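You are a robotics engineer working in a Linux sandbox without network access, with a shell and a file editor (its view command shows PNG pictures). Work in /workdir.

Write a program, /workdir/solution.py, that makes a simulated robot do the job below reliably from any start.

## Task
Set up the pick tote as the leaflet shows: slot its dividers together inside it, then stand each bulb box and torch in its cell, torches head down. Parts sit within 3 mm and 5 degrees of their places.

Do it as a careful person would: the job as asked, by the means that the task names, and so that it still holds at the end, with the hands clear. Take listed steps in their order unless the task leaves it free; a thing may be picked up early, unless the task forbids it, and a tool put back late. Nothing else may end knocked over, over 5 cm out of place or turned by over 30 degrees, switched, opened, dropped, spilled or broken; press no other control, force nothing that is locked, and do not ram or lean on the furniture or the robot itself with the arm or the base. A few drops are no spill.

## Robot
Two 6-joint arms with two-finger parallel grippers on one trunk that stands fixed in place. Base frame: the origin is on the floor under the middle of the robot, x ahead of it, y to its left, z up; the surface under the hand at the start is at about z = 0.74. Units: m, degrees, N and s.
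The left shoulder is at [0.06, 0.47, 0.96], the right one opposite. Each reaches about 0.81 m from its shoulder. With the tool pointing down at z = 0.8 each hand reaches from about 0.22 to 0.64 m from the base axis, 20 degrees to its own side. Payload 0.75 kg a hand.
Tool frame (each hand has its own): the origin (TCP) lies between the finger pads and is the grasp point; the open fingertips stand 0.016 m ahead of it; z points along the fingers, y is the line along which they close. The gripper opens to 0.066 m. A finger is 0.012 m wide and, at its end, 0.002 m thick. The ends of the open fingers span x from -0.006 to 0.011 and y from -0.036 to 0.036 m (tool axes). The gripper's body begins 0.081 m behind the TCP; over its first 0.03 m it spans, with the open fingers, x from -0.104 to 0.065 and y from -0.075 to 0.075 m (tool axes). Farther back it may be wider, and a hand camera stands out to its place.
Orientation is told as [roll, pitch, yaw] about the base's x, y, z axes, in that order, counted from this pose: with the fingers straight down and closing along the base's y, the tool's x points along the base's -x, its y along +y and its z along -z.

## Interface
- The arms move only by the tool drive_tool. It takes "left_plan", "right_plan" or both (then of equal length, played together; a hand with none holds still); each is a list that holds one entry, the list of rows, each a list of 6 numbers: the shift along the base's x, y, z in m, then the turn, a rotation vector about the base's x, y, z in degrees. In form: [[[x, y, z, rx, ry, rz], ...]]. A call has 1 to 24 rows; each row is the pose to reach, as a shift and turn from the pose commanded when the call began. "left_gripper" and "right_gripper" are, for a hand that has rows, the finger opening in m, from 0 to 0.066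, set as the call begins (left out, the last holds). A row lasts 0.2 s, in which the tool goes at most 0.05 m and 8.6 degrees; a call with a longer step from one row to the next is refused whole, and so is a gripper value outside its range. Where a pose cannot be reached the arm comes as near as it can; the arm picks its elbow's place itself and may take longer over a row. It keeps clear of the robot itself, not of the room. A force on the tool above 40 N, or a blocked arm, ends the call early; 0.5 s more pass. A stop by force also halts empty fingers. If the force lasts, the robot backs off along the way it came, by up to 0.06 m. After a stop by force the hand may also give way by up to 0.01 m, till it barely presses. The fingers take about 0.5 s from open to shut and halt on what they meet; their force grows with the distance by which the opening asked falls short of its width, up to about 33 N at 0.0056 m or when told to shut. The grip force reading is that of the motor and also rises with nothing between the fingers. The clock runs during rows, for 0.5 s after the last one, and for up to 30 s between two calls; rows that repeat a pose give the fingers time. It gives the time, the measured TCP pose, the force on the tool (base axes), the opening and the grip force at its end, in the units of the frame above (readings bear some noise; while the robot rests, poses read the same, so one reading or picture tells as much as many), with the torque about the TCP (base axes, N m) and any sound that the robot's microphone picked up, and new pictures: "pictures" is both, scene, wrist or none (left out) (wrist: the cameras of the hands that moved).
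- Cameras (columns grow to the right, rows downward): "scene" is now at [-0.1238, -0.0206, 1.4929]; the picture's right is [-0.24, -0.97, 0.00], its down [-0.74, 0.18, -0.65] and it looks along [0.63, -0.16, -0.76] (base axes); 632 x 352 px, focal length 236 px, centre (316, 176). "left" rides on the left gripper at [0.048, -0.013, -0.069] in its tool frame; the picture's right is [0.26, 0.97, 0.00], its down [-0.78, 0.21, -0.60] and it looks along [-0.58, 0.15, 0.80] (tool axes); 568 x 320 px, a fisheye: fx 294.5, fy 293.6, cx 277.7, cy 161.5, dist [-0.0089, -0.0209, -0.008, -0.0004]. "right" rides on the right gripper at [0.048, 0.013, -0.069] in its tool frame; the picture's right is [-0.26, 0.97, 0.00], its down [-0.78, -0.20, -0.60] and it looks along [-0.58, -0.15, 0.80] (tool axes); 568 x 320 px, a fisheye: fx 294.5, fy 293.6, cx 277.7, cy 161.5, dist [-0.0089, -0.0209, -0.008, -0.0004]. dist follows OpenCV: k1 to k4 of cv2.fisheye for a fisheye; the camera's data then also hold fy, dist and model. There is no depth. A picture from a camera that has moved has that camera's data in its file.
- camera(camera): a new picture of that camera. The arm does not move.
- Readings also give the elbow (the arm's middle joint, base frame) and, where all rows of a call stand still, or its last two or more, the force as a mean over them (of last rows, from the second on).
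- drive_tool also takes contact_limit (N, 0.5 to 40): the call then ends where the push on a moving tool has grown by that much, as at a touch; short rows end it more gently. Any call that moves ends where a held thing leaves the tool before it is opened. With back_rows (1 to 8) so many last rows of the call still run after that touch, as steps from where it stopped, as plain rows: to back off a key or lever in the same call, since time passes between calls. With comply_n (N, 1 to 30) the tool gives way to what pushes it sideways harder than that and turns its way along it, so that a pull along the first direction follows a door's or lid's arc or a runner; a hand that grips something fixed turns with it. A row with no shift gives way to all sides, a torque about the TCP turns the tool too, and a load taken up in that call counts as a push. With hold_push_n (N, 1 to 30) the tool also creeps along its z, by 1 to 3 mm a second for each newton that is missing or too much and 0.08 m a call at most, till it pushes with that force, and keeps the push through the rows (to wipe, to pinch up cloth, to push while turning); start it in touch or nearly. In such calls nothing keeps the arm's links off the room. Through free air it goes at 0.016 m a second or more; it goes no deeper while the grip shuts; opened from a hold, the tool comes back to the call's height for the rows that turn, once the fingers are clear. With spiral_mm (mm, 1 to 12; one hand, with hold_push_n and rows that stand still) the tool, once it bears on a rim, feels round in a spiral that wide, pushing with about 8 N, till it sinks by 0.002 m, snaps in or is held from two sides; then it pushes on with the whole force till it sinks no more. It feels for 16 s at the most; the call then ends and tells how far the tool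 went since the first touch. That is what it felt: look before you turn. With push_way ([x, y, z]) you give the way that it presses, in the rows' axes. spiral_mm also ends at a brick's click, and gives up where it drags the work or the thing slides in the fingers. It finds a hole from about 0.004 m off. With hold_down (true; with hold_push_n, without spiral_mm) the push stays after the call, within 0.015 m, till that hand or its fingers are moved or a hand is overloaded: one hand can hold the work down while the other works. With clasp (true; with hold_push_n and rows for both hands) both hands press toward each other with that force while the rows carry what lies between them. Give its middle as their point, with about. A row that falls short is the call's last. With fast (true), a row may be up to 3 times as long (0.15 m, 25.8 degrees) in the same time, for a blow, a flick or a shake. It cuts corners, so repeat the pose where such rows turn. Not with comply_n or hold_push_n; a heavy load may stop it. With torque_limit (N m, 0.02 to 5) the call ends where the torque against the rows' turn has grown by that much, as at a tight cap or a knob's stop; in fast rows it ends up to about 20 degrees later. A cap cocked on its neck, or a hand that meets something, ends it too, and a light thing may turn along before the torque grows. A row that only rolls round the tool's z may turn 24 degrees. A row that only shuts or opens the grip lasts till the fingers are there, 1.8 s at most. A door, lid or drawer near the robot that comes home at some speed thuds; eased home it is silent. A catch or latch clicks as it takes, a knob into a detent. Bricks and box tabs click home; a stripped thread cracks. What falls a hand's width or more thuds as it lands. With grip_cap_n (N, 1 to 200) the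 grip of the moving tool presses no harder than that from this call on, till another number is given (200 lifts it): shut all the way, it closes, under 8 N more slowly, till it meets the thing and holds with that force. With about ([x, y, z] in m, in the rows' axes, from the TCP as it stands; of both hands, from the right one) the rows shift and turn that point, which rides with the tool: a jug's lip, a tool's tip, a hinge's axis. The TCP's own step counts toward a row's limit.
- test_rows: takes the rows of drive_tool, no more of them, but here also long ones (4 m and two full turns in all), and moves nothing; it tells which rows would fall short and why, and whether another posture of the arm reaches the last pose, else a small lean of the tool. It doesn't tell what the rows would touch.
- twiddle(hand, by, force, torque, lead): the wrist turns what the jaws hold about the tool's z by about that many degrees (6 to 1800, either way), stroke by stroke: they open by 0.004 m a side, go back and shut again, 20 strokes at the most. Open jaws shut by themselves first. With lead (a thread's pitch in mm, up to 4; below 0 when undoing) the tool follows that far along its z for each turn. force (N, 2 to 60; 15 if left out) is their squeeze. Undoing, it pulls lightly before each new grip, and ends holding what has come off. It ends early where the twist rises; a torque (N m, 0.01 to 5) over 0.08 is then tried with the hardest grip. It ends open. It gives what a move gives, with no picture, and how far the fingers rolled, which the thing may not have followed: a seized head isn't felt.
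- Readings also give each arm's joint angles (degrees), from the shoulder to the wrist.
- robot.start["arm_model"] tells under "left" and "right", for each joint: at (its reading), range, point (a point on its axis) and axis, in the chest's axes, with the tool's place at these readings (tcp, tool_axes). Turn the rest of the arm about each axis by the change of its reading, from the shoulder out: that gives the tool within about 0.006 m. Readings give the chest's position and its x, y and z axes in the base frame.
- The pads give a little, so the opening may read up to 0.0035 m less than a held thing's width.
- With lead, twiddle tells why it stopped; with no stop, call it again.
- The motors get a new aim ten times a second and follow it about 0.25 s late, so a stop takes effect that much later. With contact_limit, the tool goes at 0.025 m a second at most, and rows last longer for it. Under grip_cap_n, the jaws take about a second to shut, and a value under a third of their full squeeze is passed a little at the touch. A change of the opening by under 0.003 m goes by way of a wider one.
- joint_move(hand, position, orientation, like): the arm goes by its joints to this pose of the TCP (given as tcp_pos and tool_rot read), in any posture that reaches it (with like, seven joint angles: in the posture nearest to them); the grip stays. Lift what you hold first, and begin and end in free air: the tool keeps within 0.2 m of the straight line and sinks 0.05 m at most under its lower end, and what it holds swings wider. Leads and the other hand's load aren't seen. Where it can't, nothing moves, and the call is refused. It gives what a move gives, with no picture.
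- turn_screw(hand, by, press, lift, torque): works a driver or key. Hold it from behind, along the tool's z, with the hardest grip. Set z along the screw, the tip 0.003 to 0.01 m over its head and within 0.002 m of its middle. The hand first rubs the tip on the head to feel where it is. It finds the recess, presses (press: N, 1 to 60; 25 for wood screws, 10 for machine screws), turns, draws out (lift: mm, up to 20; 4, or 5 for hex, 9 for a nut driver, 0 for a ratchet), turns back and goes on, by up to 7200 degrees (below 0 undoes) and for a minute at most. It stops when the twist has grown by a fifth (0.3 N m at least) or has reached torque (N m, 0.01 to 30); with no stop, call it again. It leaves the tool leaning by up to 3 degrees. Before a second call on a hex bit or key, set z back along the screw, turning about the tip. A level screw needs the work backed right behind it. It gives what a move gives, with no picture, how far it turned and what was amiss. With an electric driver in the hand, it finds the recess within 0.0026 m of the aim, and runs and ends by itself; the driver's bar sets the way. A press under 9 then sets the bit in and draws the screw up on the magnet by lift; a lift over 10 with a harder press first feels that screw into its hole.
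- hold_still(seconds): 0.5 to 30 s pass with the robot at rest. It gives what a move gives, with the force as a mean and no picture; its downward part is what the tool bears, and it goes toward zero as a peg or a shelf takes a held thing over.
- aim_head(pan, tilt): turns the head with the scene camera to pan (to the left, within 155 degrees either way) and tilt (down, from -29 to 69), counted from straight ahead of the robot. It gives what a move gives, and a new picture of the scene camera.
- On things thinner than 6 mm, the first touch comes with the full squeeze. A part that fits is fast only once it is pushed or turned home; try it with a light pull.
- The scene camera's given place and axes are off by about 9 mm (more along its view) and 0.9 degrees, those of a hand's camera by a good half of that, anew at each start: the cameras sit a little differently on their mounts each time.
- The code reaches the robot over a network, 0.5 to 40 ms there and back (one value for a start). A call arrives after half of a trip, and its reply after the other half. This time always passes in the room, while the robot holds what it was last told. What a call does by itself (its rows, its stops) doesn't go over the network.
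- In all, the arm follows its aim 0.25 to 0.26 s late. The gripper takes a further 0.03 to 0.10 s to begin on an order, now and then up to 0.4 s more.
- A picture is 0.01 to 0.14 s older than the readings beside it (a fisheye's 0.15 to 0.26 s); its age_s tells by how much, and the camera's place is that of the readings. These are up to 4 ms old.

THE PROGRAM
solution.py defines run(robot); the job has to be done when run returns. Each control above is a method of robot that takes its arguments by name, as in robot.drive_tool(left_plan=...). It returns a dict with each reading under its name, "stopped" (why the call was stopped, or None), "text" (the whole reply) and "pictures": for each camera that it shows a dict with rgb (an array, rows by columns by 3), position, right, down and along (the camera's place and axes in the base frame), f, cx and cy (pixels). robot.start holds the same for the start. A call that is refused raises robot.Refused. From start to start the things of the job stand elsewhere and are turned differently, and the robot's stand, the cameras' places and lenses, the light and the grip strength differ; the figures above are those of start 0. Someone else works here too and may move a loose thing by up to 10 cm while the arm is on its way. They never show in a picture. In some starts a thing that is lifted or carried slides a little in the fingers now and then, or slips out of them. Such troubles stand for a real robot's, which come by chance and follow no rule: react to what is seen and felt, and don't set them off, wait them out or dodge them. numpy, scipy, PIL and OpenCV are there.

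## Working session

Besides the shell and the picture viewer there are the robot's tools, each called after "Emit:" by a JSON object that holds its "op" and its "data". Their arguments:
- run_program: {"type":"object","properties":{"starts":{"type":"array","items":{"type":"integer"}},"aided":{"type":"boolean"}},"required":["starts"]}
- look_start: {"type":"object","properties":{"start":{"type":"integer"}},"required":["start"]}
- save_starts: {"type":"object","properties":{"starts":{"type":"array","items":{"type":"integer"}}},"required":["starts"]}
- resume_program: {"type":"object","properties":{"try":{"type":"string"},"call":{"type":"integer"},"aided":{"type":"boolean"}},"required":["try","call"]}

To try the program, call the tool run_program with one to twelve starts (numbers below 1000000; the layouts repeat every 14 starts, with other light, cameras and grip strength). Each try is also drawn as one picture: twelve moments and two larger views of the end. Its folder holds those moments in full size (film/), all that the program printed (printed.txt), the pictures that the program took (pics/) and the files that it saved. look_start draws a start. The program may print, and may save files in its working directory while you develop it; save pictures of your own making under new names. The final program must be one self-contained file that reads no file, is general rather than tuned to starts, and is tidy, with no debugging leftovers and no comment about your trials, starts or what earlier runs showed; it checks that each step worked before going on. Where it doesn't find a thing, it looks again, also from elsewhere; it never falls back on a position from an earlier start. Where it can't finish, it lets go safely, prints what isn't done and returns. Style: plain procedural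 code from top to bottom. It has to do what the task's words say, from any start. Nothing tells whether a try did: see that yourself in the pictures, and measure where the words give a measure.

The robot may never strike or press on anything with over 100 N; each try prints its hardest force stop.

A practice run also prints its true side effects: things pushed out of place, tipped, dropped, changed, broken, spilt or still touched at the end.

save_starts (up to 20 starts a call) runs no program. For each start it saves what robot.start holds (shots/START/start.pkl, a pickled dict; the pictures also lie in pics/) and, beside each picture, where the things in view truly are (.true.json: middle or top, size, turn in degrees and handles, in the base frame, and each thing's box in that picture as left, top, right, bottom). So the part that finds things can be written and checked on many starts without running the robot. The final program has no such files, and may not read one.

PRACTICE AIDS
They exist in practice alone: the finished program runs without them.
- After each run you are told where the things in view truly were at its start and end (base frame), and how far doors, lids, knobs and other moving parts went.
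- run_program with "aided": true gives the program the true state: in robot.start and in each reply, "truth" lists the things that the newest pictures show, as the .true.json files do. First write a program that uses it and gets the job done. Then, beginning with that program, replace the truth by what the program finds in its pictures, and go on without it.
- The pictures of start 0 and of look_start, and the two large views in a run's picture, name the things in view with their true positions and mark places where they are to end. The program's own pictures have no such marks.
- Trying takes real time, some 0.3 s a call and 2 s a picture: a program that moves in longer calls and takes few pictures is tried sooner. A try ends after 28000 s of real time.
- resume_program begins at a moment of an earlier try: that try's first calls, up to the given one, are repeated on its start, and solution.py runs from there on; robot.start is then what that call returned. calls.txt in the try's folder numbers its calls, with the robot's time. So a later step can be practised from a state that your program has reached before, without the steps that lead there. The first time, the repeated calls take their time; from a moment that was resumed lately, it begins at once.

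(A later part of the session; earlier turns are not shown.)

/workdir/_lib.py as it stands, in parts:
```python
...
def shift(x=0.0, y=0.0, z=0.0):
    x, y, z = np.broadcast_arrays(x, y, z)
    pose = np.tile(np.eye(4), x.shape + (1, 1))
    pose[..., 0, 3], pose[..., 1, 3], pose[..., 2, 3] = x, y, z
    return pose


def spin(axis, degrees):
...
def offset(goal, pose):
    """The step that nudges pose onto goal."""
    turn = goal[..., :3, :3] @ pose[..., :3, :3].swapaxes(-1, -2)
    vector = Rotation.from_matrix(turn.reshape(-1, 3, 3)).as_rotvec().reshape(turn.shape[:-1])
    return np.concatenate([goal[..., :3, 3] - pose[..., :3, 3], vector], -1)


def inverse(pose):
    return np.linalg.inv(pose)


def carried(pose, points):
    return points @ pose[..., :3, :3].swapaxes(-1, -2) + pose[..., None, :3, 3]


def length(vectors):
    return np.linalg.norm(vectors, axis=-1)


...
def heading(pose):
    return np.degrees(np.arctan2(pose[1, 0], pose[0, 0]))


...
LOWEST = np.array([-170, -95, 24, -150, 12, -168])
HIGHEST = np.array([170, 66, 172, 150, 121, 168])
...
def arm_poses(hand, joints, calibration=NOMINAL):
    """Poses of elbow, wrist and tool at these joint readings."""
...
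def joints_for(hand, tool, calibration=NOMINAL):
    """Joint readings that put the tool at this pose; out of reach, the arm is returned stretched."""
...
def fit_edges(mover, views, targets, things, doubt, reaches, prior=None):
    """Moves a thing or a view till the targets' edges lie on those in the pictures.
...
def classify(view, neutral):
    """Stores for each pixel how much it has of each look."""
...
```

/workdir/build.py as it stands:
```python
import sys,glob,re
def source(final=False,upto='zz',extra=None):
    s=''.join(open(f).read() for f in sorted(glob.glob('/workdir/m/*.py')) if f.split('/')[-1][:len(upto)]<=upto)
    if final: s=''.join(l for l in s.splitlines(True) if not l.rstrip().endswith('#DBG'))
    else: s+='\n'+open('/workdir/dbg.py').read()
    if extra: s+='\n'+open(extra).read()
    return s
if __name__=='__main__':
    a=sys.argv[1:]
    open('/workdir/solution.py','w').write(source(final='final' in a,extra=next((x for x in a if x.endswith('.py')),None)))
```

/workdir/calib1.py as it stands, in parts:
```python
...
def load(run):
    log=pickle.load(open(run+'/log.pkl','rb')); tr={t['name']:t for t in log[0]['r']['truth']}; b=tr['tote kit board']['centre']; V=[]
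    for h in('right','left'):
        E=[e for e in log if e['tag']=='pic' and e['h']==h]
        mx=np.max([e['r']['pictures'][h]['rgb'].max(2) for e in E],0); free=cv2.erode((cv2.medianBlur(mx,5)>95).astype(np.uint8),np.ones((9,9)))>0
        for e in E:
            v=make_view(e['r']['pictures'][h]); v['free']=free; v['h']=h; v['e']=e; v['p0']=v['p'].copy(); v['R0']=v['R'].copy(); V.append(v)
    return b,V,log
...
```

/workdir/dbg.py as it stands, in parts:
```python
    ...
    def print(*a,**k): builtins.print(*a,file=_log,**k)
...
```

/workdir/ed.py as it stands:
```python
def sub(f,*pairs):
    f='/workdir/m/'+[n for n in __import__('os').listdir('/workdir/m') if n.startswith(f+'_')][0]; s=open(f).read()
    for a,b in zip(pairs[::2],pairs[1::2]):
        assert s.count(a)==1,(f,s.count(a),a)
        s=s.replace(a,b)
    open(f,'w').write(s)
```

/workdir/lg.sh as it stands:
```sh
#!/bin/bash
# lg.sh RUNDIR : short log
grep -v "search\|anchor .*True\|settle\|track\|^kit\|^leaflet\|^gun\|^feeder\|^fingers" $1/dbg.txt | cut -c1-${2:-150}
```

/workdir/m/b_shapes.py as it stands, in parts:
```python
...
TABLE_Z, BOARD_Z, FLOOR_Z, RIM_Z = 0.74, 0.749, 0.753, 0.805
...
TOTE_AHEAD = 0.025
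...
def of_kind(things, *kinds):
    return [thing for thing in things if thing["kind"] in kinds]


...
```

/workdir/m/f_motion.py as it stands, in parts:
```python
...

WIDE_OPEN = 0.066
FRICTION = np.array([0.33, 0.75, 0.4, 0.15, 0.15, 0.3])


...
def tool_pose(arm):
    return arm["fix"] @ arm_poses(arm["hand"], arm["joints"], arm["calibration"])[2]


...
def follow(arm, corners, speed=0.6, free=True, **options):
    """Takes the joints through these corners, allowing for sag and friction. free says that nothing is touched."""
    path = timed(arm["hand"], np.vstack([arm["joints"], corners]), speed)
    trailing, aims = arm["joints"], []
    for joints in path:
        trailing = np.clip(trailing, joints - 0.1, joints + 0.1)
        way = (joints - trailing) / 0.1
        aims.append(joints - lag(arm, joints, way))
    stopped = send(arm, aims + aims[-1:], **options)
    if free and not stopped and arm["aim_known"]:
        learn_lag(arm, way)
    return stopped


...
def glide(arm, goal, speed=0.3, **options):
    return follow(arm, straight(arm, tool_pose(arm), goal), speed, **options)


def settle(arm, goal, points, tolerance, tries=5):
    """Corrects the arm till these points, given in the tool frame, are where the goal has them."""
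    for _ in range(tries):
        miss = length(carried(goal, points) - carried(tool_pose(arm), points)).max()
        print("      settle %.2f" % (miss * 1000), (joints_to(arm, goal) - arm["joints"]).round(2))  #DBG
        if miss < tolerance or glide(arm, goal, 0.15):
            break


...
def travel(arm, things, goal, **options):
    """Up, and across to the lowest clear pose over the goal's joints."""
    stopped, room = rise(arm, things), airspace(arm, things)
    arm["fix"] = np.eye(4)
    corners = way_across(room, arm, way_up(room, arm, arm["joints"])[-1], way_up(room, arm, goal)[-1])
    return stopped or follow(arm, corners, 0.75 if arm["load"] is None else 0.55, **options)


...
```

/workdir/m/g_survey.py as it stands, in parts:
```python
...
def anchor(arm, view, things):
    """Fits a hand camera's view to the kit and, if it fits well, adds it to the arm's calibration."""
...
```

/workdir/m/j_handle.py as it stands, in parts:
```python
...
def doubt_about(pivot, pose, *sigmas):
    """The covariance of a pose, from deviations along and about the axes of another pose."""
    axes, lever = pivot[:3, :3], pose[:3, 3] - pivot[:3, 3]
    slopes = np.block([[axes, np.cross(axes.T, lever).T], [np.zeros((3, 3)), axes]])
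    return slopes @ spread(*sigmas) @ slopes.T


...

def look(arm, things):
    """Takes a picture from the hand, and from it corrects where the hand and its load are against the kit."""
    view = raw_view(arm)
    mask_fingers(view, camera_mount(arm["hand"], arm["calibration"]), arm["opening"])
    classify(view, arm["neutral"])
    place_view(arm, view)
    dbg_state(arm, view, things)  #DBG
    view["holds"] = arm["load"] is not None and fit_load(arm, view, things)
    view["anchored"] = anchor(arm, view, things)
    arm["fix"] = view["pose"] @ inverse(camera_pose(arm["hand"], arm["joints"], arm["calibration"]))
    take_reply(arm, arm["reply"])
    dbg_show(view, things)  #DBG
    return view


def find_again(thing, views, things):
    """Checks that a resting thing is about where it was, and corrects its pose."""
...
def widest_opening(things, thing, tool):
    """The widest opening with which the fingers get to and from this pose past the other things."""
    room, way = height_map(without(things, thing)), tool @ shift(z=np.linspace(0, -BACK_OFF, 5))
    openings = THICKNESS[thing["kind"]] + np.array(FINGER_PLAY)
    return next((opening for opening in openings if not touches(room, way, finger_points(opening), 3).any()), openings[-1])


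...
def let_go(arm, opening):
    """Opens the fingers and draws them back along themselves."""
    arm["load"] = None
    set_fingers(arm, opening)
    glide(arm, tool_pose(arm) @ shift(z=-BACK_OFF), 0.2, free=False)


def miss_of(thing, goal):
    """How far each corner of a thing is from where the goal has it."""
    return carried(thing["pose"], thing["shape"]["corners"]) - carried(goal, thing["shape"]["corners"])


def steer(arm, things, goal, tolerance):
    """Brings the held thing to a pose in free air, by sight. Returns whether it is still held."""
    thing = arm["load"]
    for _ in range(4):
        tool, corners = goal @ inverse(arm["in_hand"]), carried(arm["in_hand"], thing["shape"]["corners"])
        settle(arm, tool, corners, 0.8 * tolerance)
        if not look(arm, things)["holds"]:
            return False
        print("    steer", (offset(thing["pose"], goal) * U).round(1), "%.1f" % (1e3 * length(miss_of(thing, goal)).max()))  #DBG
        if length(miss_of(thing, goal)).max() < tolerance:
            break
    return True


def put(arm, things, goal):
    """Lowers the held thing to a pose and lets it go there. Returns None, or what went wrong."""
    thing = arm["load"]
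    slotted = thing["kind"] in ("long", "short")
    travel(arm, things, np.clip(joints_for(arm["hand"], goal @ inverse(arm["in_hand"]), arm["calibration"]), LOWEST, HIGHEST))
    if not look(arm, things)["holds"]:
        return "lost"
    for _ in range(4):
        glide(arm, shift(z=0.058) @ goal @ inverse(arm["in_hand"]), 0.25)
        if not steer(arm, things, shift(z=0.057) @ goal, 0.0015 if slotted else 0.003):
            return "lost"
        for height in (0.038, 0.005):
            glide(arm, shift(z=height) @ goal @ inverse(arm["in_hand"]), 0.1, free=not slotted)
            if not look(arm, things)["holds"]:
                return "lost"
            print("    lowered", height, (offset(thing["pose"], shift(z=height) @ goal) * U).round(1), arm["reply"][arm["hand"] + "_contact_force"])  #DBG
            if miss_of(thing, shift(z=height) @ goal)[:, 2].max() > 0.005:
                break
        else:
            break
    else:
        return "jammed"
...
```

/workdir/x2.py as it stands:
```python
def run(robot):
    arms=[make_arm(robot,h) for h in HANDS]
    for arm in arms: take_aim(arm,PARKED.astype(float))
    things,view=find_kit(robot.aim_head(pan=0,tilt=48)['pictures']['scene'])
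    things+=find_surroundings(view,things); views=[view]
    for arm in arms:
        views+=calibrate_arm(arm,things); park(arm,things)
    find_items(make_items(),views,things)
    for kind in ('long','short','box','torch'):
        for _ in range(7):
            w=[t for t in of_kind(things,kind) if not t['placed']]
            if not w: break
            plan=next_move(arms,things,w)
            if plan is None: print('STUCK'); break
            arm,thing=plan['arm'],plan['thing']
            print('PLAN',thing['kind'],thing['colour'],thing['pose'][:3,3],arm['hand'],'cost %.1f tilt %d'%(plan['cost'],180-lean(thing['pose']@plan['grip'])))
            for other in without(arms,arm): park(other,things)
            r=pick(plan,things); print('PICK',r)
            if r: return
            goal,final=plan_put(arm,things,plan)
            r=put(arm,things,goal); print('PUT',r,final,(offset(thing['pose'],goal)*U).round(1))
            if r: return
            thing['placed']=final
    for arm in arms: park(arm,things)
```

View /workdir/view/a.png

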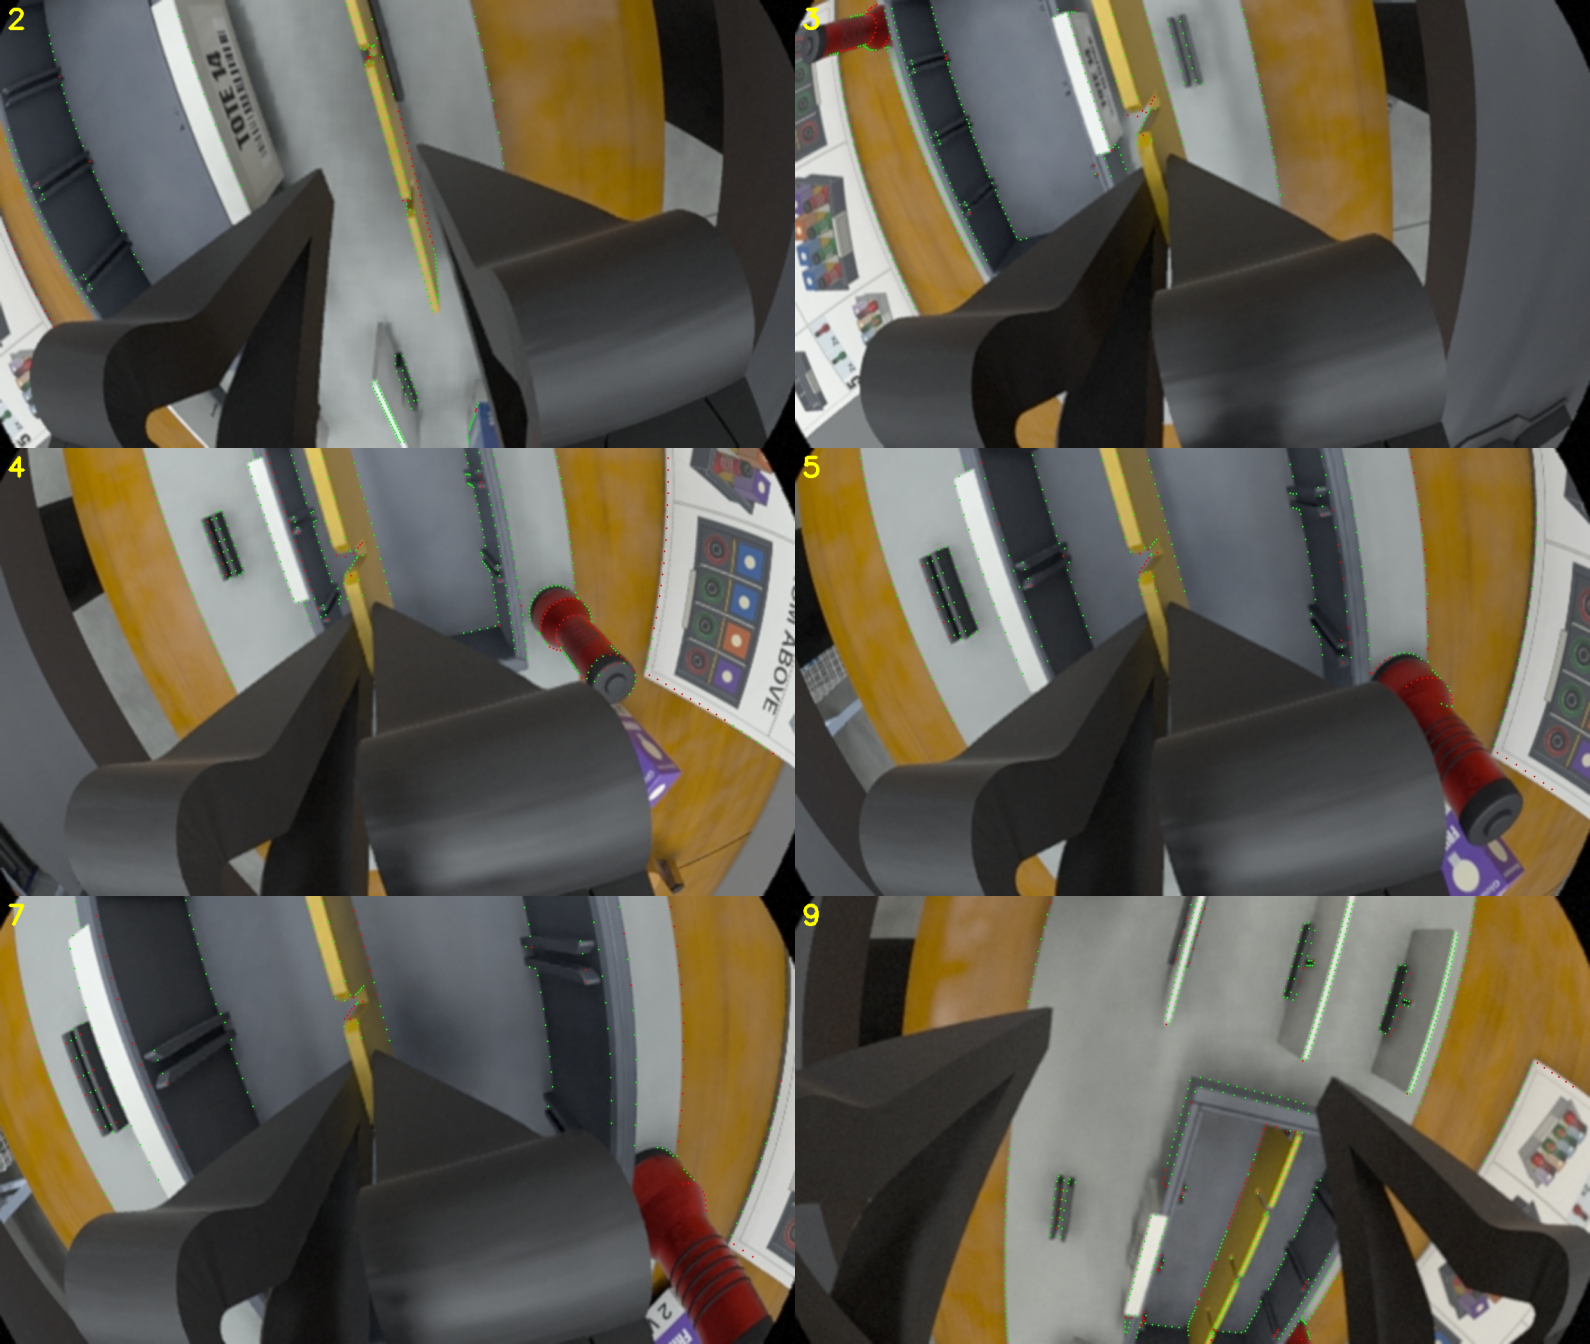

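```bash
cd /workdir; cat > e1.py <<'EOF'
from ed import sub
sub('f','''    if free and not stopped and arm["aim_known"]:
''','''    dbg_servo(arm, path, way, speed, free, stopped)  #DBG
    if free and not stopped and arm["aim_known"]:
''','''        miss = length(carried(goal, points) - carried(tool_pose(arm), points)).max()
''','''        miss = length((carried(goal, points) - carried(tool_pose(arm), points)) * SIDEWAYS_FIRST).max()
''','''WIDE_OPEN = 0.066
''','''WIDE_OPEN = 0.066
SIDEWAYS_FIRST = np.array([1, 1, 0.35])
''')
sub('j','''def look(arm, things):''','''def move_tote(things, pose):
    """Puts the tote at a level pose, and what stands in it along with it."""
    tote = of_kind(things, "tote")[0]
    motion = shift(*pose[:2, 3], BOARD_Z) @ spin("z", heading(pose)) @ inverse(tote["pose"])
    for thing in things:
        if thing is tote or thing["placed"]:
            thing["pose"] = motion @ thing["pose"]


def follow_tote(view, things):
    """The tote stands loose, so it is measured anew in every view. Returns False if it is clearly not where it was."""
    tote, seen = of_kind(things, "tote")[0], dict(view)
    targets = [tote] + [thing for thing in of_kind(things, "long", "short") if thing["placed"]]
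    doubt = doubt_about(tote["pose"], view["pose"], 1.2, 1.2, 0.2, 0.05, 0.05, 0.6)
    agree, expected, _ = fit_edges(seen, [seen], targets, things, doubt, (5, 3, 2))
    print("   tote %d/%d" % (agree, expected), (offset(view["pose"] @ inverse(seen["pose"]) @ tote["pose"], of_kind(things, "board")[0]["pose"] @ shift(TOTE_AHEAD)) * U).round(1))  #DBG
    if agree > max(30, 0.5 * expected):
        move_tote(things, view["pose"] @ inverse(seen["pose"]) @ tote["pose"])
    return expected < 60 or agree > 0.4 * expected


def look(arm, things):''','''    view["anchored"] = anchor(arm, view, things)
''','''    anchor(arm, view, things)
    view["tote"] = follow_tote(view, things)
''')
s=open('/workdir/m/j_handle.py').read()
s=s[:s.index('def miss_of')]+'''def miss_of(thing, goal):
    """How far each corner of a thing is from where the goal has it."""
    return carried(thing["pose"], thing["shape"]["corners"]) - carried(goal, thing["shape"]["corners"])


def steer(arm, things, base, place, tolerance):
    """Brings the held thing to a place in the frame of base, by sight. Returns whether it is still held."""
    thing = arm["load"]
    for _ in range(4):
        lowest = thing["shape"]["corners"][thing["shape"]["corners"][:, 2] < 0.03]
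        settle(arm, base["pose"] @ place @ inverse(arm["in_hand"]), carried(arm["in_hand"], lowest), 0.8 * tolerance)
        if not look(arm, things)["holds"]:
            return False
        miss = length(miss_of(thing, base["pose"] @ place) * SIDEWAYS_FIRST).max()
        print("    steer", (offset(thing["pose"], base["pose"] @ place) * U).round(1), "%.1f" % (1e3 * miss))  #DBG
        if miss < tolerance:
            break
    return True


def put(arm, things, base, place):
    """Lowers the held thing to a place in the frame of base and lets it go there. Returns None, or what went wrong."""
    thing = arm["load"]
    slotted = thing["kind"] in ("long", "short")
    travel(arm, things, np.clip(joints_for(arm["hand"], base["pose"] @ place @ inverse(arm["in_hand"]), arm["calibration"]), LOWEST, HIGHEST))
    if not look(arm, things)["holds"]:
        return "lost"
    for _ in range(4):
        glide(arm, shift(z=0.057) @ base["pose"] @ place @ inverse(arm["in_hand"]), 0.25)
        if not steer(arm, things, base, shift(z=0.055) @ place, 0.0013 if slotted else 0.003):
            return "lost"
        for height in (0.04, 0.005):
            glide(arm, shift(z=height) @ base["pose"] @ place @ inverse(arm["in_hand"]), 0.1, free=not slotted)
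            if not look(arm, things)["holds"]:
                return "lost"
            print("    lowered", height, (offset(thing["pose"], shift(z=height) @ base["pose"] @ place) * U).round(1), arm["reply"][arm["hand"] + "_contact_force"])  #DBG
            if miss_of(thing, shift(z=height) @ base["pose"] @ place)[:, 2].max() > 0.005:
                break
        else:
            break
    else:
        return "jammed"
    if not slotted and length(miss_of(thing, shift(z=0.005) @ base["pose"] @ place) * SIDEWAYS_FIRST).max() > 0.0018:
        steer(arm, things, base, shift(z=0.005) @ place, 0.0018)
    glide(arm, shift(z=-0.002) @ base["pose"] @ place @ inverse(arm["in_hand"]), 0.08, free=False)
    print("    down", (offset(thing["pose"], base["pose"] @ place) * U).round(1))  #DBG
    opening = widest_opening(things, thing, tool_pose(arm))
    thing["pose"], thing["placed"] = base["pose"] @ place, base["kind"] == "tote"
    let_go(arm, opening)
    return None if find_again(thing, [look(arm, things)], things) else "not there"
'''
open('/workdir/m/j_handle.py','w').write(s)
EOF
python3 e1.py
cat >> dbg.py <<'EOF'
def dbg_servo(arm,path,way,speed,free,stopped):
    if 'runs' in os.getcwd():
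        with open('servo.pkl','ab') as f: pickle.dump(dict(hand=arm['hand'],path=path,way=way,speed=speed,free=free,stopped=stopped,aim=arm['aim'],joints=arm['joints'],known=arm['aim_known'],servo=arm['servo'].copy(),load=arm['load'] and arm['load']['kind']),f)
EOF
python3 - <<'EOF'
s=open('/workdir/x2.py').read()
s=s.replace("""            r=put(arm,things,goal); print('PUT',r,final,(offset(thing['pose'],goal)*U).round(1))
            if r: return
            thing['placed']=final
""","""            base=of_kind(things,'tote' if final else 'board')[0]; place=inverse(base['pose'])@goal
            r=put(arm,things,base,place); print('PUT',r,final,(offset(thing['pose'],base['pose']@place)*U).round(1))
            if r: return
""")
open('/workdir/x2.py','w').write(s)
EOF
python3 build.py x2.py
```

```text
(no output)
```

Emit:
{"op": "run_program", "data": {"starts": [0,1,2]}}

```text
start 0: the program ran to its end; ended at 256 s after 134 calls; force stops 0; side effects: tote short0 is still touched; picture: runs/014_start0/film.png
truly, at the start (base frame, m): long divider middle [0.343, -0.08, 0.774], turned -90.0 degrees; short divider middle [0.383, 0.125, 0.774], turned -90.0 degrees; short divider middle [0.458, 0.125, 0.774], turned -90.0 degrees; short divider middle [0.533, 0.125, 0.774], turned -90.0 degrees; candle bulb box middle [0.379, -0.261, 0.796], turned 159.0 degrees; candle bulb box middle [0.32, 0.166, 0.796], turned -107.0 degrees; oven bulb box middle [0.385, 0.263, 0.796], turned -165.0 degrees; fridge bulb box middle [0.618, -0.317, 0.792], turned -123.0 degrees; red pocket torch middle [0.491, -0.394, 0.805], turned 166.0 degrees; green pocket torch middle [0.455, -0.326, 0.805], turned -179.0 degrees; green pocket torch middle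 [0.397, -0.579, 0.757], turned 155.0 degrees; red pocket torch middle [0.569, -0.191, 0.805], turned -176.0 degrees; pick tote middle [0.466, -0.08, 0.777], turned -90.0 degrees; tote kit board middle [0.443, -0.08, 0.751], turned -90.0 degrees
truly, at the end (base frame, m): long divider middle [0.468, -0.08, 0.778], turned 90.0 degrees; short divider middle [0.382, 0.125, 0.928], turned -91.0 degrees; short divider middle [0.343, -0.081, 0.774], turned -90.0 degrees; short divider middle [0.533, 0.125, 0.774], turned -90.0 degrees; candle bulb box middle [0.379, -0.261, 0.796], turned 159.0 degrees; candle bulb box middle [0.32, 0.166, 0.796], turned -107.0 degrees; oven bulb box middle [0.385, 0.263, 0.796], turned -165.0 degrees; fridge bulb box middle [0.618, -0.317, 0.792], turned -123.0 degrees; green pocket torch middle [0.455, -0.326, 0.805], turned -179.0 degrees; green pocket torch middle [0.397, -0.579, 0.757], turned 155.0 degrees; red pocket torch middle [0.569, -0.191, 0.805], turned -176.0 degrees; pick tote middle [0.466, -0.08, 0.777], turned -90.0 degrees; tote kit board middle [0.443, -0.08, 0.751], turned -90.0 degrees; shipping label middle [0.543, 0.465, 0.815], turned -90.0 degrees; label feeder middle [0.569, 0.465, 0.777], turned -90.0 degrees

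start 1: the program ran to its end; ended at 472 s after 269 calls; force stops 0; side effects: none; picture: runs/014_start1/film.png
truly, at the start (base frame, m): long divider middle [0.293, -0.08, 0.774], turned -90.0 degrees; short divider middle [0.333, 0.125, 0.774], turned -90.0 degrees; short divider middle [0.408, 0.125, 0.774], turned -90.0 degrees; short divider middle [0.483, 0.125, 0.774], turned -90.0 degrees; candle bulb box middle [0.375, -0.336, 0.796], turned 129.0 degrees; candle bulb box middle [0.323, 0.26, 0.796], turned 6.0 degrees; oven bulb box middle [0.483, 0.302, 0.796], turned 69.0 degrees; fridge bulb box middle [0.42, -0.424, 0.796], turned -48.0 degrees; red pocket torch middle [0.345, -0.451, 0.805], turned 39.0 degrees; green pocket torch middle [0.497, -0.312, 0.805], turned -85.0 degrees; green pocket torch middle [0.608, -0.13, 0.772], turned -101.0 degrees; red pocket torch middle [0.523, -0.463, 0.805], turned -147.0 degrees; pick tote middle [0.416, -0.08, 0.777], turned -90.0 degrees; tote kit board middle [0.393, -0.08, 0.751], turned -90.0 degrees; shipping label middle [0.493, 0.465, 0.815], turned -90.0 degrees
truly, at the end (base frame, m): long divider middle [0.418, -0.08, 0.778], turned -90.0 degrees; short divider middle [0.419, -0.081, 0.778], turned 180.0 degrees; short divider middle [0.419, -0.024, 0.778], turned 0.0 degrees; short divider middle [0.418, -0.138, 0.778], turned 0.0 degrees; candle bulb box middle [0.375, -0.336, 0.796], turned 129.0 degrees; candle bulb box middle [0.323, 0.26, 0.796], turned 6.0 degrees; oven bulb box middle [0.31, 0.018, 0.796], turned 58.0 degrees; fridge bulb box middle [0.42, -0.424, 0.796], turned -48.0 degrees; red pocket torch middle [0.345, -0.451, 0.805], turned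 39.0 degrees; green pocket torch middle [0.497, -0.312, 0.805], turned -85.0 degrees; green pocket torch middle [0.608, -0.13, 0.772], turned -101.0 degrees; red pocket torch middle [0.523, -0.463, 0.805], turned -147.0 degrees; pick tote middle [0.416, -0.08, 0.777], turned -90.0 degrees; tote kit board middle [0.393, -0.08, 0.751], turned -90.0 degrees

start 2: the program ran to its end; ended at 222 s after 118 calls; force stops 0; side effects: tote short2 is still touched; picture: runs/014_start2/film.png
truly, at the start (base frame, m): long divider middle [0.343, 0.02, 0.774], turned -90.0 degrees; short divider middle [0.383, 0.225, 0.774], turned -90.0 degrees; short divider middle [0.458, 0.225, 0.774], turned -90.0 degrees; short divider middle [0.533, 0.225, 0.774], turned -90.0 degrees; candle bulb box middle [0.464, -0.467, 0.761], turned 98.0 degrees; candle bulb box middle [0.466, 0.491, 0.761], turned -50.0 degrees; oven bulb box middle [0.324, 0.314, 0.796], turned 2.0 degrees; fridge bulb box middle [0.453, -0.284, 0.796], turned 155.0 degrees; red pocket torch middle [0.303, -0.279, 0.805], turned 180.0 degrees; green pocket torch middle [0.383, -0.292, 0.805], turned -21.0 degrees; green pocket torch middle [0.617, -0.265, 0.796], turned 102.0 degrees; red pocket torch middle [0.626, -0.123, 0.796], turned 93.0 degrees; pick tote middle [0.465, 0.02, 0.777], turned -90.0 degrees; tote kit board middle [0.443, 0.02, 0.751], turned -90.0 degrees; shipping label middle [0.543, 0.565, 0.815], turned -90.0 degrees
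truly, at the end (base frame, m): long divider middle [0.468, 0.02, 0.778], turned -90.0 degrees; short divider middle [0.383, 0.225, 0.774], turned -90.0 degrees; short divider middle [0.458, 0.225, 0.774], turned -90.0 degrees; short divider middle [0.467, -0.036, 0.783], turned 0.0 degrees; candle bulb box middle [0.464, -0.467, 0.761], turned 98.0 degrees; candle bulb box middle [0.466, 0.491, 0.761], turned -50.0 degrees; oven bulb box middle [0.324, 0.314, 0.796], turned 2.0 degrees; fridge bulb box middle [0.453, -0.284, 0.796], turned 155.0 degrees; red pocket torch middle [0.303, -0.279, 0.805], turned 180.0 degrees; green pocket torch middle [0.383, -0.292, 0.805], turned -21.0 degrees; green pocket torch middle [0.617, -0.265, 0.796], turned 102.0 degrees; red pocket torch middle [0.626, -0.123, 0.796], turned 93.0 degrees; pick tote middle [0.465, 0.021, 0.777], turned -90.0 degrees; tote kit board middle [0.443, 0.02, 0.751], turned -90.0 degrees; tote leaflet middle [0.781, 0.022, 0.873], turned -85.0 degrees
```

```bash
cd /workdir; for s in 0 1 2; do echo == $s; ./lg.sh runs/014_start$s | grep -v "  look\|   tote"; done
```

```text
== 0
PLAN long yellow [ 0.35 -0.07  0.75] right cost 0.0 tilt 7
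   gripped 0.0018 33.0 [ 0.9 -1.  -0.3  0.  -0.  -0.1]
PICK None
    steer [ 0.4  0.5  0.9 -0.1 -0.2  0.2] 0.9
    lowered 0.04 [ 0.3  0.8  1.3  0.6 -0.2 -0.1] [0.0, 1.8, 1.8]
    lowered 0.005 [-0.4 -0.4 -0.6  0.   0.  -0.1] [-3.3, -3.4, 1.2]
    down [ 0.3  0.  -0.8  0.   0.1  0. ]
PUT None True [-0.2  0.2 -0.1  0.2  0.3 -0. ]
PLAN short white [0.46 0.13 0.75] left cost 1.3 tilt 16
   gripped 0.0018 32.7 [ 0.7 -0.5 -0.5  0.1 -0.2 -0.3]
PICK None
    steer [-0.3 -0.  -0.1  0.2 -0.1 -0.3] 0.7
   anchor left blur 2.7 [(94, 156)] [-0.12 -0.05  0.05 -0.01  0.    0.01] False
    lowered 0.04 [ 0.1 -0.   0.1  0.6  0.1 -0.2] [0.1, -0.6, 2.3]
    lowered 0.005 [-0.1 -0.8  0.8 -0.1  0.   0. ] [-0.2, -1.4, 1.6]
    down [-0.2 -0.6  0.  -0.2 -0.   0.2]
PUT None False [-0.  -0.4 -0.   0.1  0.2  0.1]
PLAN short white [0.39 0.13 0.75] right cost 1.2 tilt 32
   gripped 0.0018 33.3 [ 0.  -0.7  0.1 -0.2 -0.  -0.1]
PICK lost
== 1
   anchor right blur 3.1 [(35, 53)] [ 0.12  0.03  0.07  0.01 -0.02  0.06] False
   anchor right blur 3.1 [(35, 53)] [ 0.12  0.03  0.07  0.01 -0.02  0.06] False
PLAN long yellow [ 0.28 -0.09  0.75] right cost 0.0 tilt 0
   gripped 0.002 26.2 [ 0.1 -0.5 -1.2 -0.1 -0.1  0. ]
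PICK None
    steer [ 0.5 -0.4 -1.7 -0.   0.  -0.1] 1.0
    lowered 0.04 [-0.2 -0.5 -0.5 -0.1  0.3 -0. ] [-0.6, 0.0, 2.2]
    lowered 0.005 [-0.2 -0.7 -0.3 -0.3  0.   0.1] [-0.1, -0.2, 0.9]
    down [ 0.6  0.9  1.3  0.2  0.  -0. ]
PUT None True [ 0.5 -0.2  0.1  0.2 -0.5  0.1]
PLAN short white [0.47 0.11 0.75] left cost 1.2 tilt 7
   gripped 0.002 26.4 [-0.3 -0.3  1.6 -0.3  0.  -0.2]
PICK None
   anchor left blur 2.7 [(126, 212)] [-0.04 -0.18 -0.35 -0.02 -0.01 -0.02] False
    steer [-0.1  0.7 -1.8 -0.1 -0.1 -0.1] 1.0
   anchor left blur 2.7 [(106, 183)] [ 0.01  0.13 -0.12 -0.    0.04  0.  ] False
    lowered 0.04 [-0.6  1.2 -1.2  0.6  0.1  0. ] [0.1, 3.1, 1.6]
   anchor left blur 2.7 [(85, 139)] [-0.36 -0.32  0.17 -0.1   0.   -0.1 ] False
    lowered 0.005 [-0.4 -0.2 -0.7  0.3  0.2 -0.2] [0.0, -2.8, 1.9]
    down [ 0.4 -1.2  2.2 -0.2  0.2  0. ]
PUT None False [-0.   0.5 -0.  -0.2  0.   0.1]
PLAN short white [0.32 0.11 0.75] right cost 0.4 tilt 24
   gripped 0.002 25.5 [-0.4  0.   0.3 -0.1 -0.2  0.1]
PICK None
    steer [-0.2 -0.4 -0.2 -0.2  0.   0.3] 0.7
    lowered 0.04 [ 0.  -0.5 -0.1 -0.2  0.2  0.1] [-0.3, 1.2, 2.9]
   anchor right blur 2.7 [(163, 275)] [ 0.   -0.04  0.11  0.1  -0.01  0.17] False
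    lowered 0.005 [-0.6 -0.2 -1.4 -0.3 -0.   0. ] [0.7, -1.6, 2.6]
    down [ 0.1 -0.1  0.5 -0.3 -0.1  0.1]
PUT None True [ 0.4  0.1  0.3  0.2 -0.1 -0.2]
PLAN short white [0.4  0.11 0.75] left cost 0.2 tilt 16
   gripped 0.002 26.0 [ 0.5 -0.9 -0.1 -0.   0.1 -0.3]
PICK None
    steer [-1.2 -0.2  0.9  0.   0.5 -0.2] 1.3
    steer [ 0.4 -0.4  1.7 -0.1 -0.2  0. ] 0.8
    lowered 0.04 [-0.4 -0.1  0.6 -0.1 -0.2 -0.2] [-1.6, 2.6, 1.9]
    lowered 0.005 [ 0.5 -0.3  1.5 -0.2 -0.8 -0.1] [-0.3, -1.8, 1.7]
    down [ 0.6 -0.4  0.7 -0.3 -0.4 -0.1]
PUT None True [ 0.2 -0.1  0.1 -0.   0.  -0. ]
PLAN short white [ 0.28 -0.09  0.75] right cost 0.0 tilt 0
   gripped 0.002 26.2 [ 0.2 -0.5 -0.2  0.1  0.  -0. ]
PICK None
    steer [ 0.  -0.3  0.1 -0.3  0.1 -0.1] 0.4
    lowered 0.04 [-0.4  0.1  1.5  0.1  0.   0.2] [1.4, 1.3, 1.1]
    lowered 0.005 [-0.3 -0.1  0.   0.1 -0.  -0.1] [-0.2, 0.5, 2.7]
    down [-0.1  0.1  0.4 -0.   0.1 -0.1]
PUT None True [ 0.3 -0.   0.2 -0.1 -0.   0. ]
PLAN box orange [0.47 0.29 0.75] left cost 1.2 tilt 0
   gripped 0.041 26.5 [-0.5 -0.   0.3 -0.1 -0.1  0.1]
PICK None
    steer [-2.6 -2.6  3.4 -2.   1.2 -0.1] 4.0
    steer [-2.5 -2.  -1.9 -2.2  1.7  0.1] 3.5
    steer [-0.3  0.1 -0.5 -0.1  0.1  0.3] 0.5
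    lowered 0.04 [ 0.3  0.5 -0.7  0.1 -0.1  0.2] [1.1, -1.7, 1.2]
    lowered 0.005 [-0.2 -0.1 -2.6 -0.1 -0.1  0.2] [0.4, -2.2, 0.7]
    down [ 0.9 -2.5 -0.5 -0.5 -0.1 -0. ]
PUT not there False [0. 0. 0. 0. 0. 0.]
== 2
   anchor right blur 61.1 [(138, 523), (139, 523), (136, 555)] [18.65  6.83  5.82  3.77 -2.14  0.88] False
   anchor right blur 4.3 [(111, 120)] [-0.23 -0.21 -0.48 -0.07  0.07  0.06] False
PLAN long yellow [0.37 0.03 0.75] left cost 0.1 tilt 16
   gripped 0.0018 26.8 [ 0.  -1.2  0.1 -0.1 -0.1 -0. ]
PICK None
    steer [-0.6 -0.1 -0.4  0.3  0.2 -0.2] 1.1
    lowered 0.04 [-0.1  1.1  1.7 -0.2 -0.3 -0.1] [0.6, -2.0, 2.0]
    lowered 0.005 [ 0.2  0.4 -1.3 -0.1 -0.2  0. ] [2.0, -1.3, 1.4]
    down [ 0.5 -1.4  0.6 -0.   0.1 -0.1]
PUT None True [ 0.2 -0.4 -0.1  0.  -0.2  0.1]
PLAN short white [0.56 0.24 0.75] left cost 1.0 tilt 32
   gripped 0.0018 27.1 [-0.3  0.5 -1.2  0.1  0.1 -0.1]
PICK None
    steer [ 0.1 -0.7 -0.8 -0.1  0.2 -0.3] 1.1
    lowered 0.04 [ 0.3  1.  -0.8 -0.1  0.2  0.1] [-3.1, 9.4, 0.9]
   anchor left blur 2.7 [(158, 303)] [ 0.31  0.25 -0.34  0.02  0.04  0.03] False
PUT lost True [-0.  -0.2  4.1  0.  -0.1 -0.3]
```

```bash
cd /workdir; for s in 0 1 2; do ls -l --time-style=full-iso runs/014_start$s/{dbg.txt,calls.txt,film.png,st/001.pkl} | awk '{print $7,$9}'; ls runs/014_start$s/pics | wc -l; done; ls -l --time-style=full-iso runs/014_start1/pics/*.png | awk '{print substr($7,4,8), $9}' | sed 's/runs.*pics.//' | head -40 | paste - - - -;  ls -l --time-style=full-iso runs/014_start1/st/*.pkl | awk '{print substr($7,4,7)}' | paste -s; sed -n '60,90p' runs/014_start1/calls.txt
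```

```text
00:00:00.000000000 runs/014_start0/calls.txt
01:44:42.741859461 runs/014_start0/dbg.txt
00:00:00.000000000 runs/014_start0/film.png
01:41:39.943337963 runs/014_start0/st/001.pkl
74
00:00:00.000000000 runs/014_start1/calls.txt
01:49:21.988747676 runs/014_start1/dbg.txt
00:00:00.000000000 runs/014_start1/film.png
01:41:49.981678431 runs/014_start1/st/001.pkl
138
00:00:00.000000000 runs/014_start2/calls.txt
01:44:06.642767100 runs/014_start2/dbg.txt
00:00:00.000000000 runs/014_start2/film.png
01:41:47.152207529 runs/014_start2/st/001.pkl
66
00:00.00 000_left.png	00:00.00 000_right.png	00:00.00 000_scene.png	00:00.00 003_scene.png
00:00.00 007_right.png	00:00.00 011_right.png	00:00.00 016_right.png	00:00.00 020_right.png
00:00.00 026_right.png	00:00.00 031_right.png	00:00.00 035_right.png	00:00.00 043_left.png
00:00.00 048_left.png	00:00.00 053_left.png	00:00.00 057_left.png	00:00.00 061_left.png
00:00.00 064_left.png	00:00.00 069_left.png	00:00.00 075_right.png	00:00.00 078_right.png
00:00.00 087_right.png	00:00.00 090_right.png	00:00.00 096_right.png	00:00.00 099_right.png
00:00.00 103_right.png	00:00.00 108_right.png	00:00.00 115_left.png	00:00.00 118_left.png
00:00.00 126_left.png	00:00.00 129_left.png	00:00.00 134_left.png	00:00.00 137_left.png
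00:00.00 140_left.png	00:00.00 146_left.png	00:00.00 152_right.png	00:00.00 155_right.png
00:00.00 163_right.png	00:00.00 166_right.png	00:00.00 169_right.png	00:00.00 173_right.png
41:49.9	41:55.8	42:13.3	42:19.3	42:29.3	42:34.5	42:42.7	42:53.3	43:08.0	43:12.9	43:28.4	43:36.7	43:45.6	43:50.8	43:57.1	44:07.4	44:21.1	44:25.8	44:39.7	44:50.5	44:57.6	45:05.0	45:14.8	45:26.4	45:41.1	45:46.1	46:01.9	46:23.5	46:33.8	46:41.0	46:46.9	46:55.0	47:06.7	47:25.6	47:30.4	47:47.4	47:56.6	48:04.7	48:10.1	48:15.9	48:23.0	48:33.0	48:36.6	48:47.9	48:54.7	48:59.2	49:03.1	49:07.1	49:10.8	49:15.4	49:21.7
60 140.0 s hold_still
61 140.0 s camera
62 142.3 s drive_tool
63 144.4 s drive_tool
64 145.7 s drive_tool
65 147.6 s drive_tool
66 150.6 s drive_tool
67 151.6 s hold_still
68 151.6 s camera
69 154.6 s drive_tool
70 155.6 s hold_still
71 155.6 s camera
72 158.7 s drive_tool
73 159.8 s drive_tool
74 160.9 s drive_tool
75 162.0 s hold_still
76 162.0 s camera
77 164.1 s drive_tool
78 165.1 s hold_still
79 165.1 s camera
80 168.1 s drive_tool
81 169.1 s hold_still
82 169.1 s camera
83 171.0 s drive_tool
84 172.8 s drive_tool
85 175.3 s drive_tool
86 176.3 s hold_still
87 176.3 s camera
88 179.1 s drive_tool
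89 183.4 s drive_tool
90 187.8 s drive_tool
```

```bash
cd /workdir; tail -8 runs/014_start0/dbg.txt; echo; tail -12 runs/014_start1/dbg.txt; echo;  tail -12 runs/014_start2/dbg.txt; cat > st.py <<'EOF'
import sys,cv2,glob,numpy as np,os
# st.py RUN_START:n,n,n ... : montage of overlays
if os.path.exists('/workdir/view/a.png'): os.remove('/workdir/view/a.png')
ims=[]
for a in sys.argv[1:]:
    r,ns=a.split(':'); run='/workdir/runs/%03d_start%s'%(int(r.split('_')[0]),r.split('_')[1]); fs=sorted(glob.glob(run+'/st/*.jpg'))
    for n in map(int,ns.split(',')):
        f=fs[n] if n<0 else '%s/st/%03d.jpg'%(run,n); im=cv2.imread(f); cv2.putText(im,r+':'+f[-7:-4],(10,40),0,1.3,(0,255,255),3); ims.append(im)
cols=1 if len(ims)==1 else 2 if len(ims)<=6 else 3
s={1:1,2:0.6,3:0.45}[cols]
ims=[cv2.resize(i,None,fx=s,fy=s,interpolation=cv2.INTER_AREA) for i in ims]
while len(ims)%cols: ims.append(ims[0]*0)
cv2.imwrite('/workdir/view/a.png',np.vstack([np.hstack(ims[i:i+cols]) for i in range(0,len(ims),cols)]))
EOF
python3 st.py 14_0:-1 14_2:-2,-1 14_1:-6,-2,-1
```

```text
      settle 0.99 [ 0.09  0.11 -0.15 -0.06 -0.09 -0.05]
   gripped 0.0018 33.3 [ 0.  -0.7  0.1 -0.2 -0.  -0.1]
  look 19 right t=256 [ 58.  55.  28.   8.  75. -36.] w 0.0018
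      track white 0.07 10/17 [ 0.1  0.3  0.2  0.4 -0.  -0.1]
      track white 0.07 10/17 [ 0.1  0.3  0.2  0.4 -0.  -0.1]
   anchor right blur 2.8 [(118, 159)] [-0.27 -0.06 -0.45 -0.01  0.06 -0.22] True
   tote 0/0 [ 0.1 -0.2  0.  -0.  -0.   0. ]
PICK lost

      track orange 0.89 31/111 [-0.1 -0.  -1.9 -0.1  0.1 -0.1]
      track orange 0.89 30/112 [-0.1 -0.  -1.9 -0.1  0.1 -0. ]
   anchor left blur 2.6 [(351, 400)] [-0.11  0.01 -0.06 -0.01 -0.04 -0.08] True
   tote 317/354 [ 0.6  0.1 -0.   0.   0.   0. ]
    lowered 0.005 [-0.2 -0.1 -2.6 -0.1 -0.1  0.2] [0.4, -2.2, 0.7]
    down [ 0.9 -2.5 -0.5 -0.5 -0.1 -0. ]
  look 51 left t=472 [-67.  42.  56.   8.  86.  56.] w 0.0620
   anchor left blur 2.6 [(477, 520)] [ 0.2  -0.13 -0.   -0.04  0.06 -0.  ] True
   tote 404/447 [ 0.6  0.1  0.   0.  -0.   0. ]
      track orange 0.42 3/44 [-0.1  0.1  0.2 -0.2 -0.1  0.7]
      track orange 0.42 3/44 [-0.1  0.2  0.2 -0.3 -0.   0.7]
PUT not there False [0. 0. 0. 0. 0. 0.]

  look 14 left t=218 [-61.  55.  48.  29.  63. -72.] w 0.0018
      track white -0.01 28/30 [-0.3 -0.2 -0.4 -0.1  0.1 -0.1]
      track white -0.01 28/30 [-0.3 -0.2 -0.4 -0.1  0.1 -0.1]
   anchor left blur 2.7 [(335, 459)] [ 1.18  0.17  0.09 -0.01  0.07  0.09] True
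   tote 240/361 [ 0.2 -0.3  0.1  0.   0.  -0.2]
    lowered 0.04 [ 0.3  1.  -0.8 -0.1  0.2  0.1] [-3.1, 9.4, 0.9]
  look 15 left t=222 [-62.  58.  50.  31.  60. -75.] w 0.0018
      track white -0.24 0/0 [0. 0. 0. 0. 0. 0.]
      track white -0.24 0/0 [ 0.  0.  0.  0. -0.  0.]
   anchor left blur 2.7 [(158, 303)] [ 0.31  0.25 -0.34  0.02  0.04  0.03] False
   tote 137/260 [ 0.4  0.7 -0.1 -0.  -0.  -0.1]
PUT lost True [-0.  -0.2  4.1  0.  -0.1 -0.3]
```

View /workdir/view/a.png

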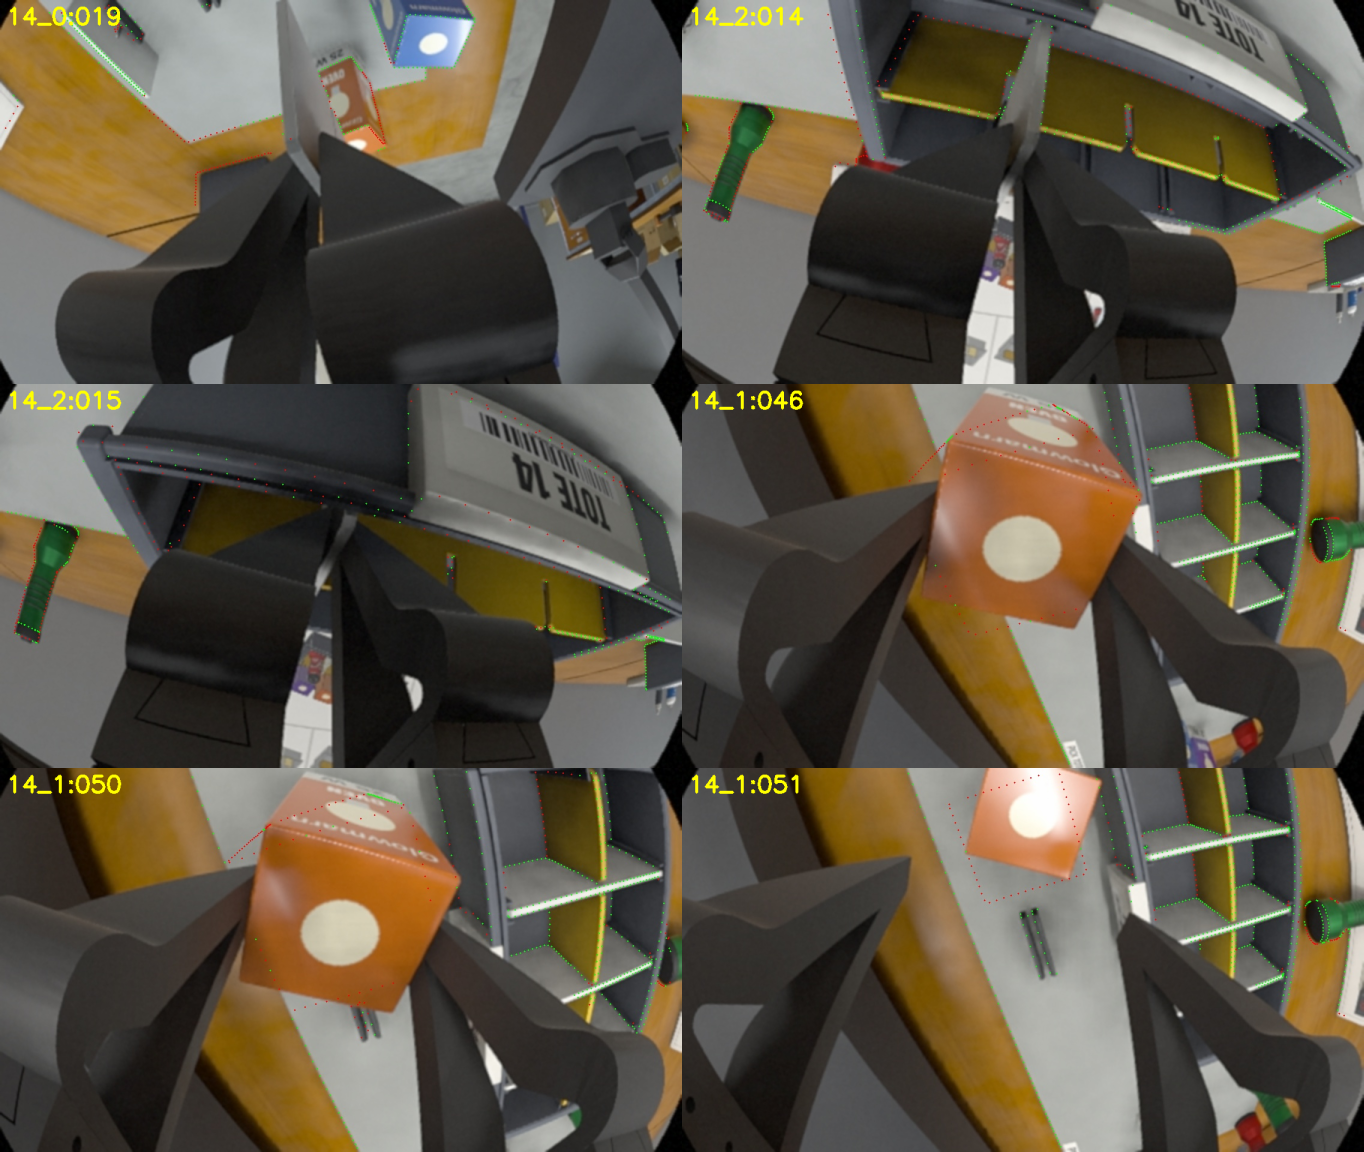

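```bash
cd /workdir; cat >> dev.py <<'EOF'
_SH={}
def shape_of(k,c):
    if (k,c) not in _SH:
        _SH[k,c]=(box_shape if k=='box' else torch_shape)(c) if k in('box','torch') else dict(table=table_shape,board=board_shape,tote=tote_shape,long=long_shape,short=short_shape,leaflet=leaflet_shape,gun=tape_gun_shape,feeder=feeder_shape)[k]()
    return _SH[k,c]
def state(run,n):
    r,s=run.split('_'); fs=sorted(glob.glob('/workdir/runs/%03d_start%s/st/*.pkl'%(int(r),s))); d=pickle.load(open(fs[n-1 if n>0 else n],'rb'))
    things=[dict(t,shape=shape_of(t['kind'],t['colour'])) for t in d['things']]; arm=d['arm']; arm['load']=things[d['load'][0]] if d['load'] else None
    v=d['view']; v['image']=v['image'].astype(np.float32); classify(v,arm['neutral']); return arm,v,things
def nstates(run):
    r,s=run.split('_'); return len(glob.glob('/workdir/runs/%03d_start%s/st/*.pkl'%(int(r),s)))
def servo_log(run):
    out=[]
    with open(run+'/servo.pkl','rb') as f:
        while f.peek(): out.append(pickle.load(f))
    return out
EOF
cat > t12.py <<'EOF'
from dev import *
R=[r for d in glob.glob('runs/01[4-9]*') if os.path.exists(d+'/servo.pkl') for r in servo_log(d)]
R=[r for r in R if r['free'] and r['known'] and not r['stopped']]
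for name,sel in (('fast',lambda r:r['speed']>0.5),('mid',lambda r:0.2<r['speed']<0.5),('slow long',lambda r:r['speed']<=0.2 and len(r['path'])>2),('settle',lambda r:r['speed']<=0.2 and len(r['path'])<=2)):
    S=[r for r in R if sel(r)]; e=np.array([r['joints']-r['path'][-1] for r in S]); w=np.array([r['way'] for r in S])
    full=np.abs(w)>0.99
    print(name,len(S),'rms',np.sqrt((e**2).mean(0)),'mean',e.mean(0),'along way',np.array([(e*w)[full[:,j],j].mean() for j in range(6)]))
    t=np.array([offset(arm_poses(r['hand'],r['joints'])[2],arm_poses(r['hand'],r['path'][-1])[2])*U for r in S]); print('     tool rms',np.sqrt((t**2).mean(0)))
print(R[-1]['servo'].T)
EOF
python3 t12.py
```

```text
fast 76 rms [0.19 0.34 0.42 0.19 0.28 0.31] mean [-0.01 -0.06 -0.06 -0.01  0.01  0.  ] along way [ 0.02  0.11  0.01  0.05  0.02 -0.01]
     tool rms [1.06 1.13 2.15 0.24 0.33 0.21]
mid 53 rms [0.13 0.33 0.34 0.16 0.28 0.25] mean [ 0.01  0.1  -0.01 -0.    0.    0.  ] along way [ 0.   -0.05  0.02 -0.04 -0.02  0.03]
     tool rms [0.83 0.98 2.6  0.25 0.23 0.22]
slow long 15 rms [0.07 0.15 0.2  0.11 0.18 0.14] mean [-0.01 -0.03  0.07  0.01 -0.02 -0.06] along way [-0.01 -0.03 -0.03 -0.07  0.    0.02]
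     tool rms [0.54 0.59 0.8  0.14 0.12 0.15]
settle 22 rms [0.06 0.11 0.28 0.11 0.29 0.18] mean [-0.01  0.02 -0.01 -0.02  0.04  0.02] along way [-0.07 -0.04  0.09 -0.02  0.14  0.04]
     tool rms [0.85 0.71 1.23 0.17 0.14 0.19]
[[ 0.05 -0.08 -0.1  -0.11  0.08  0.1 ]
 [ 0.39  0.63  0.35  0.13  0.12  0.37]]
```

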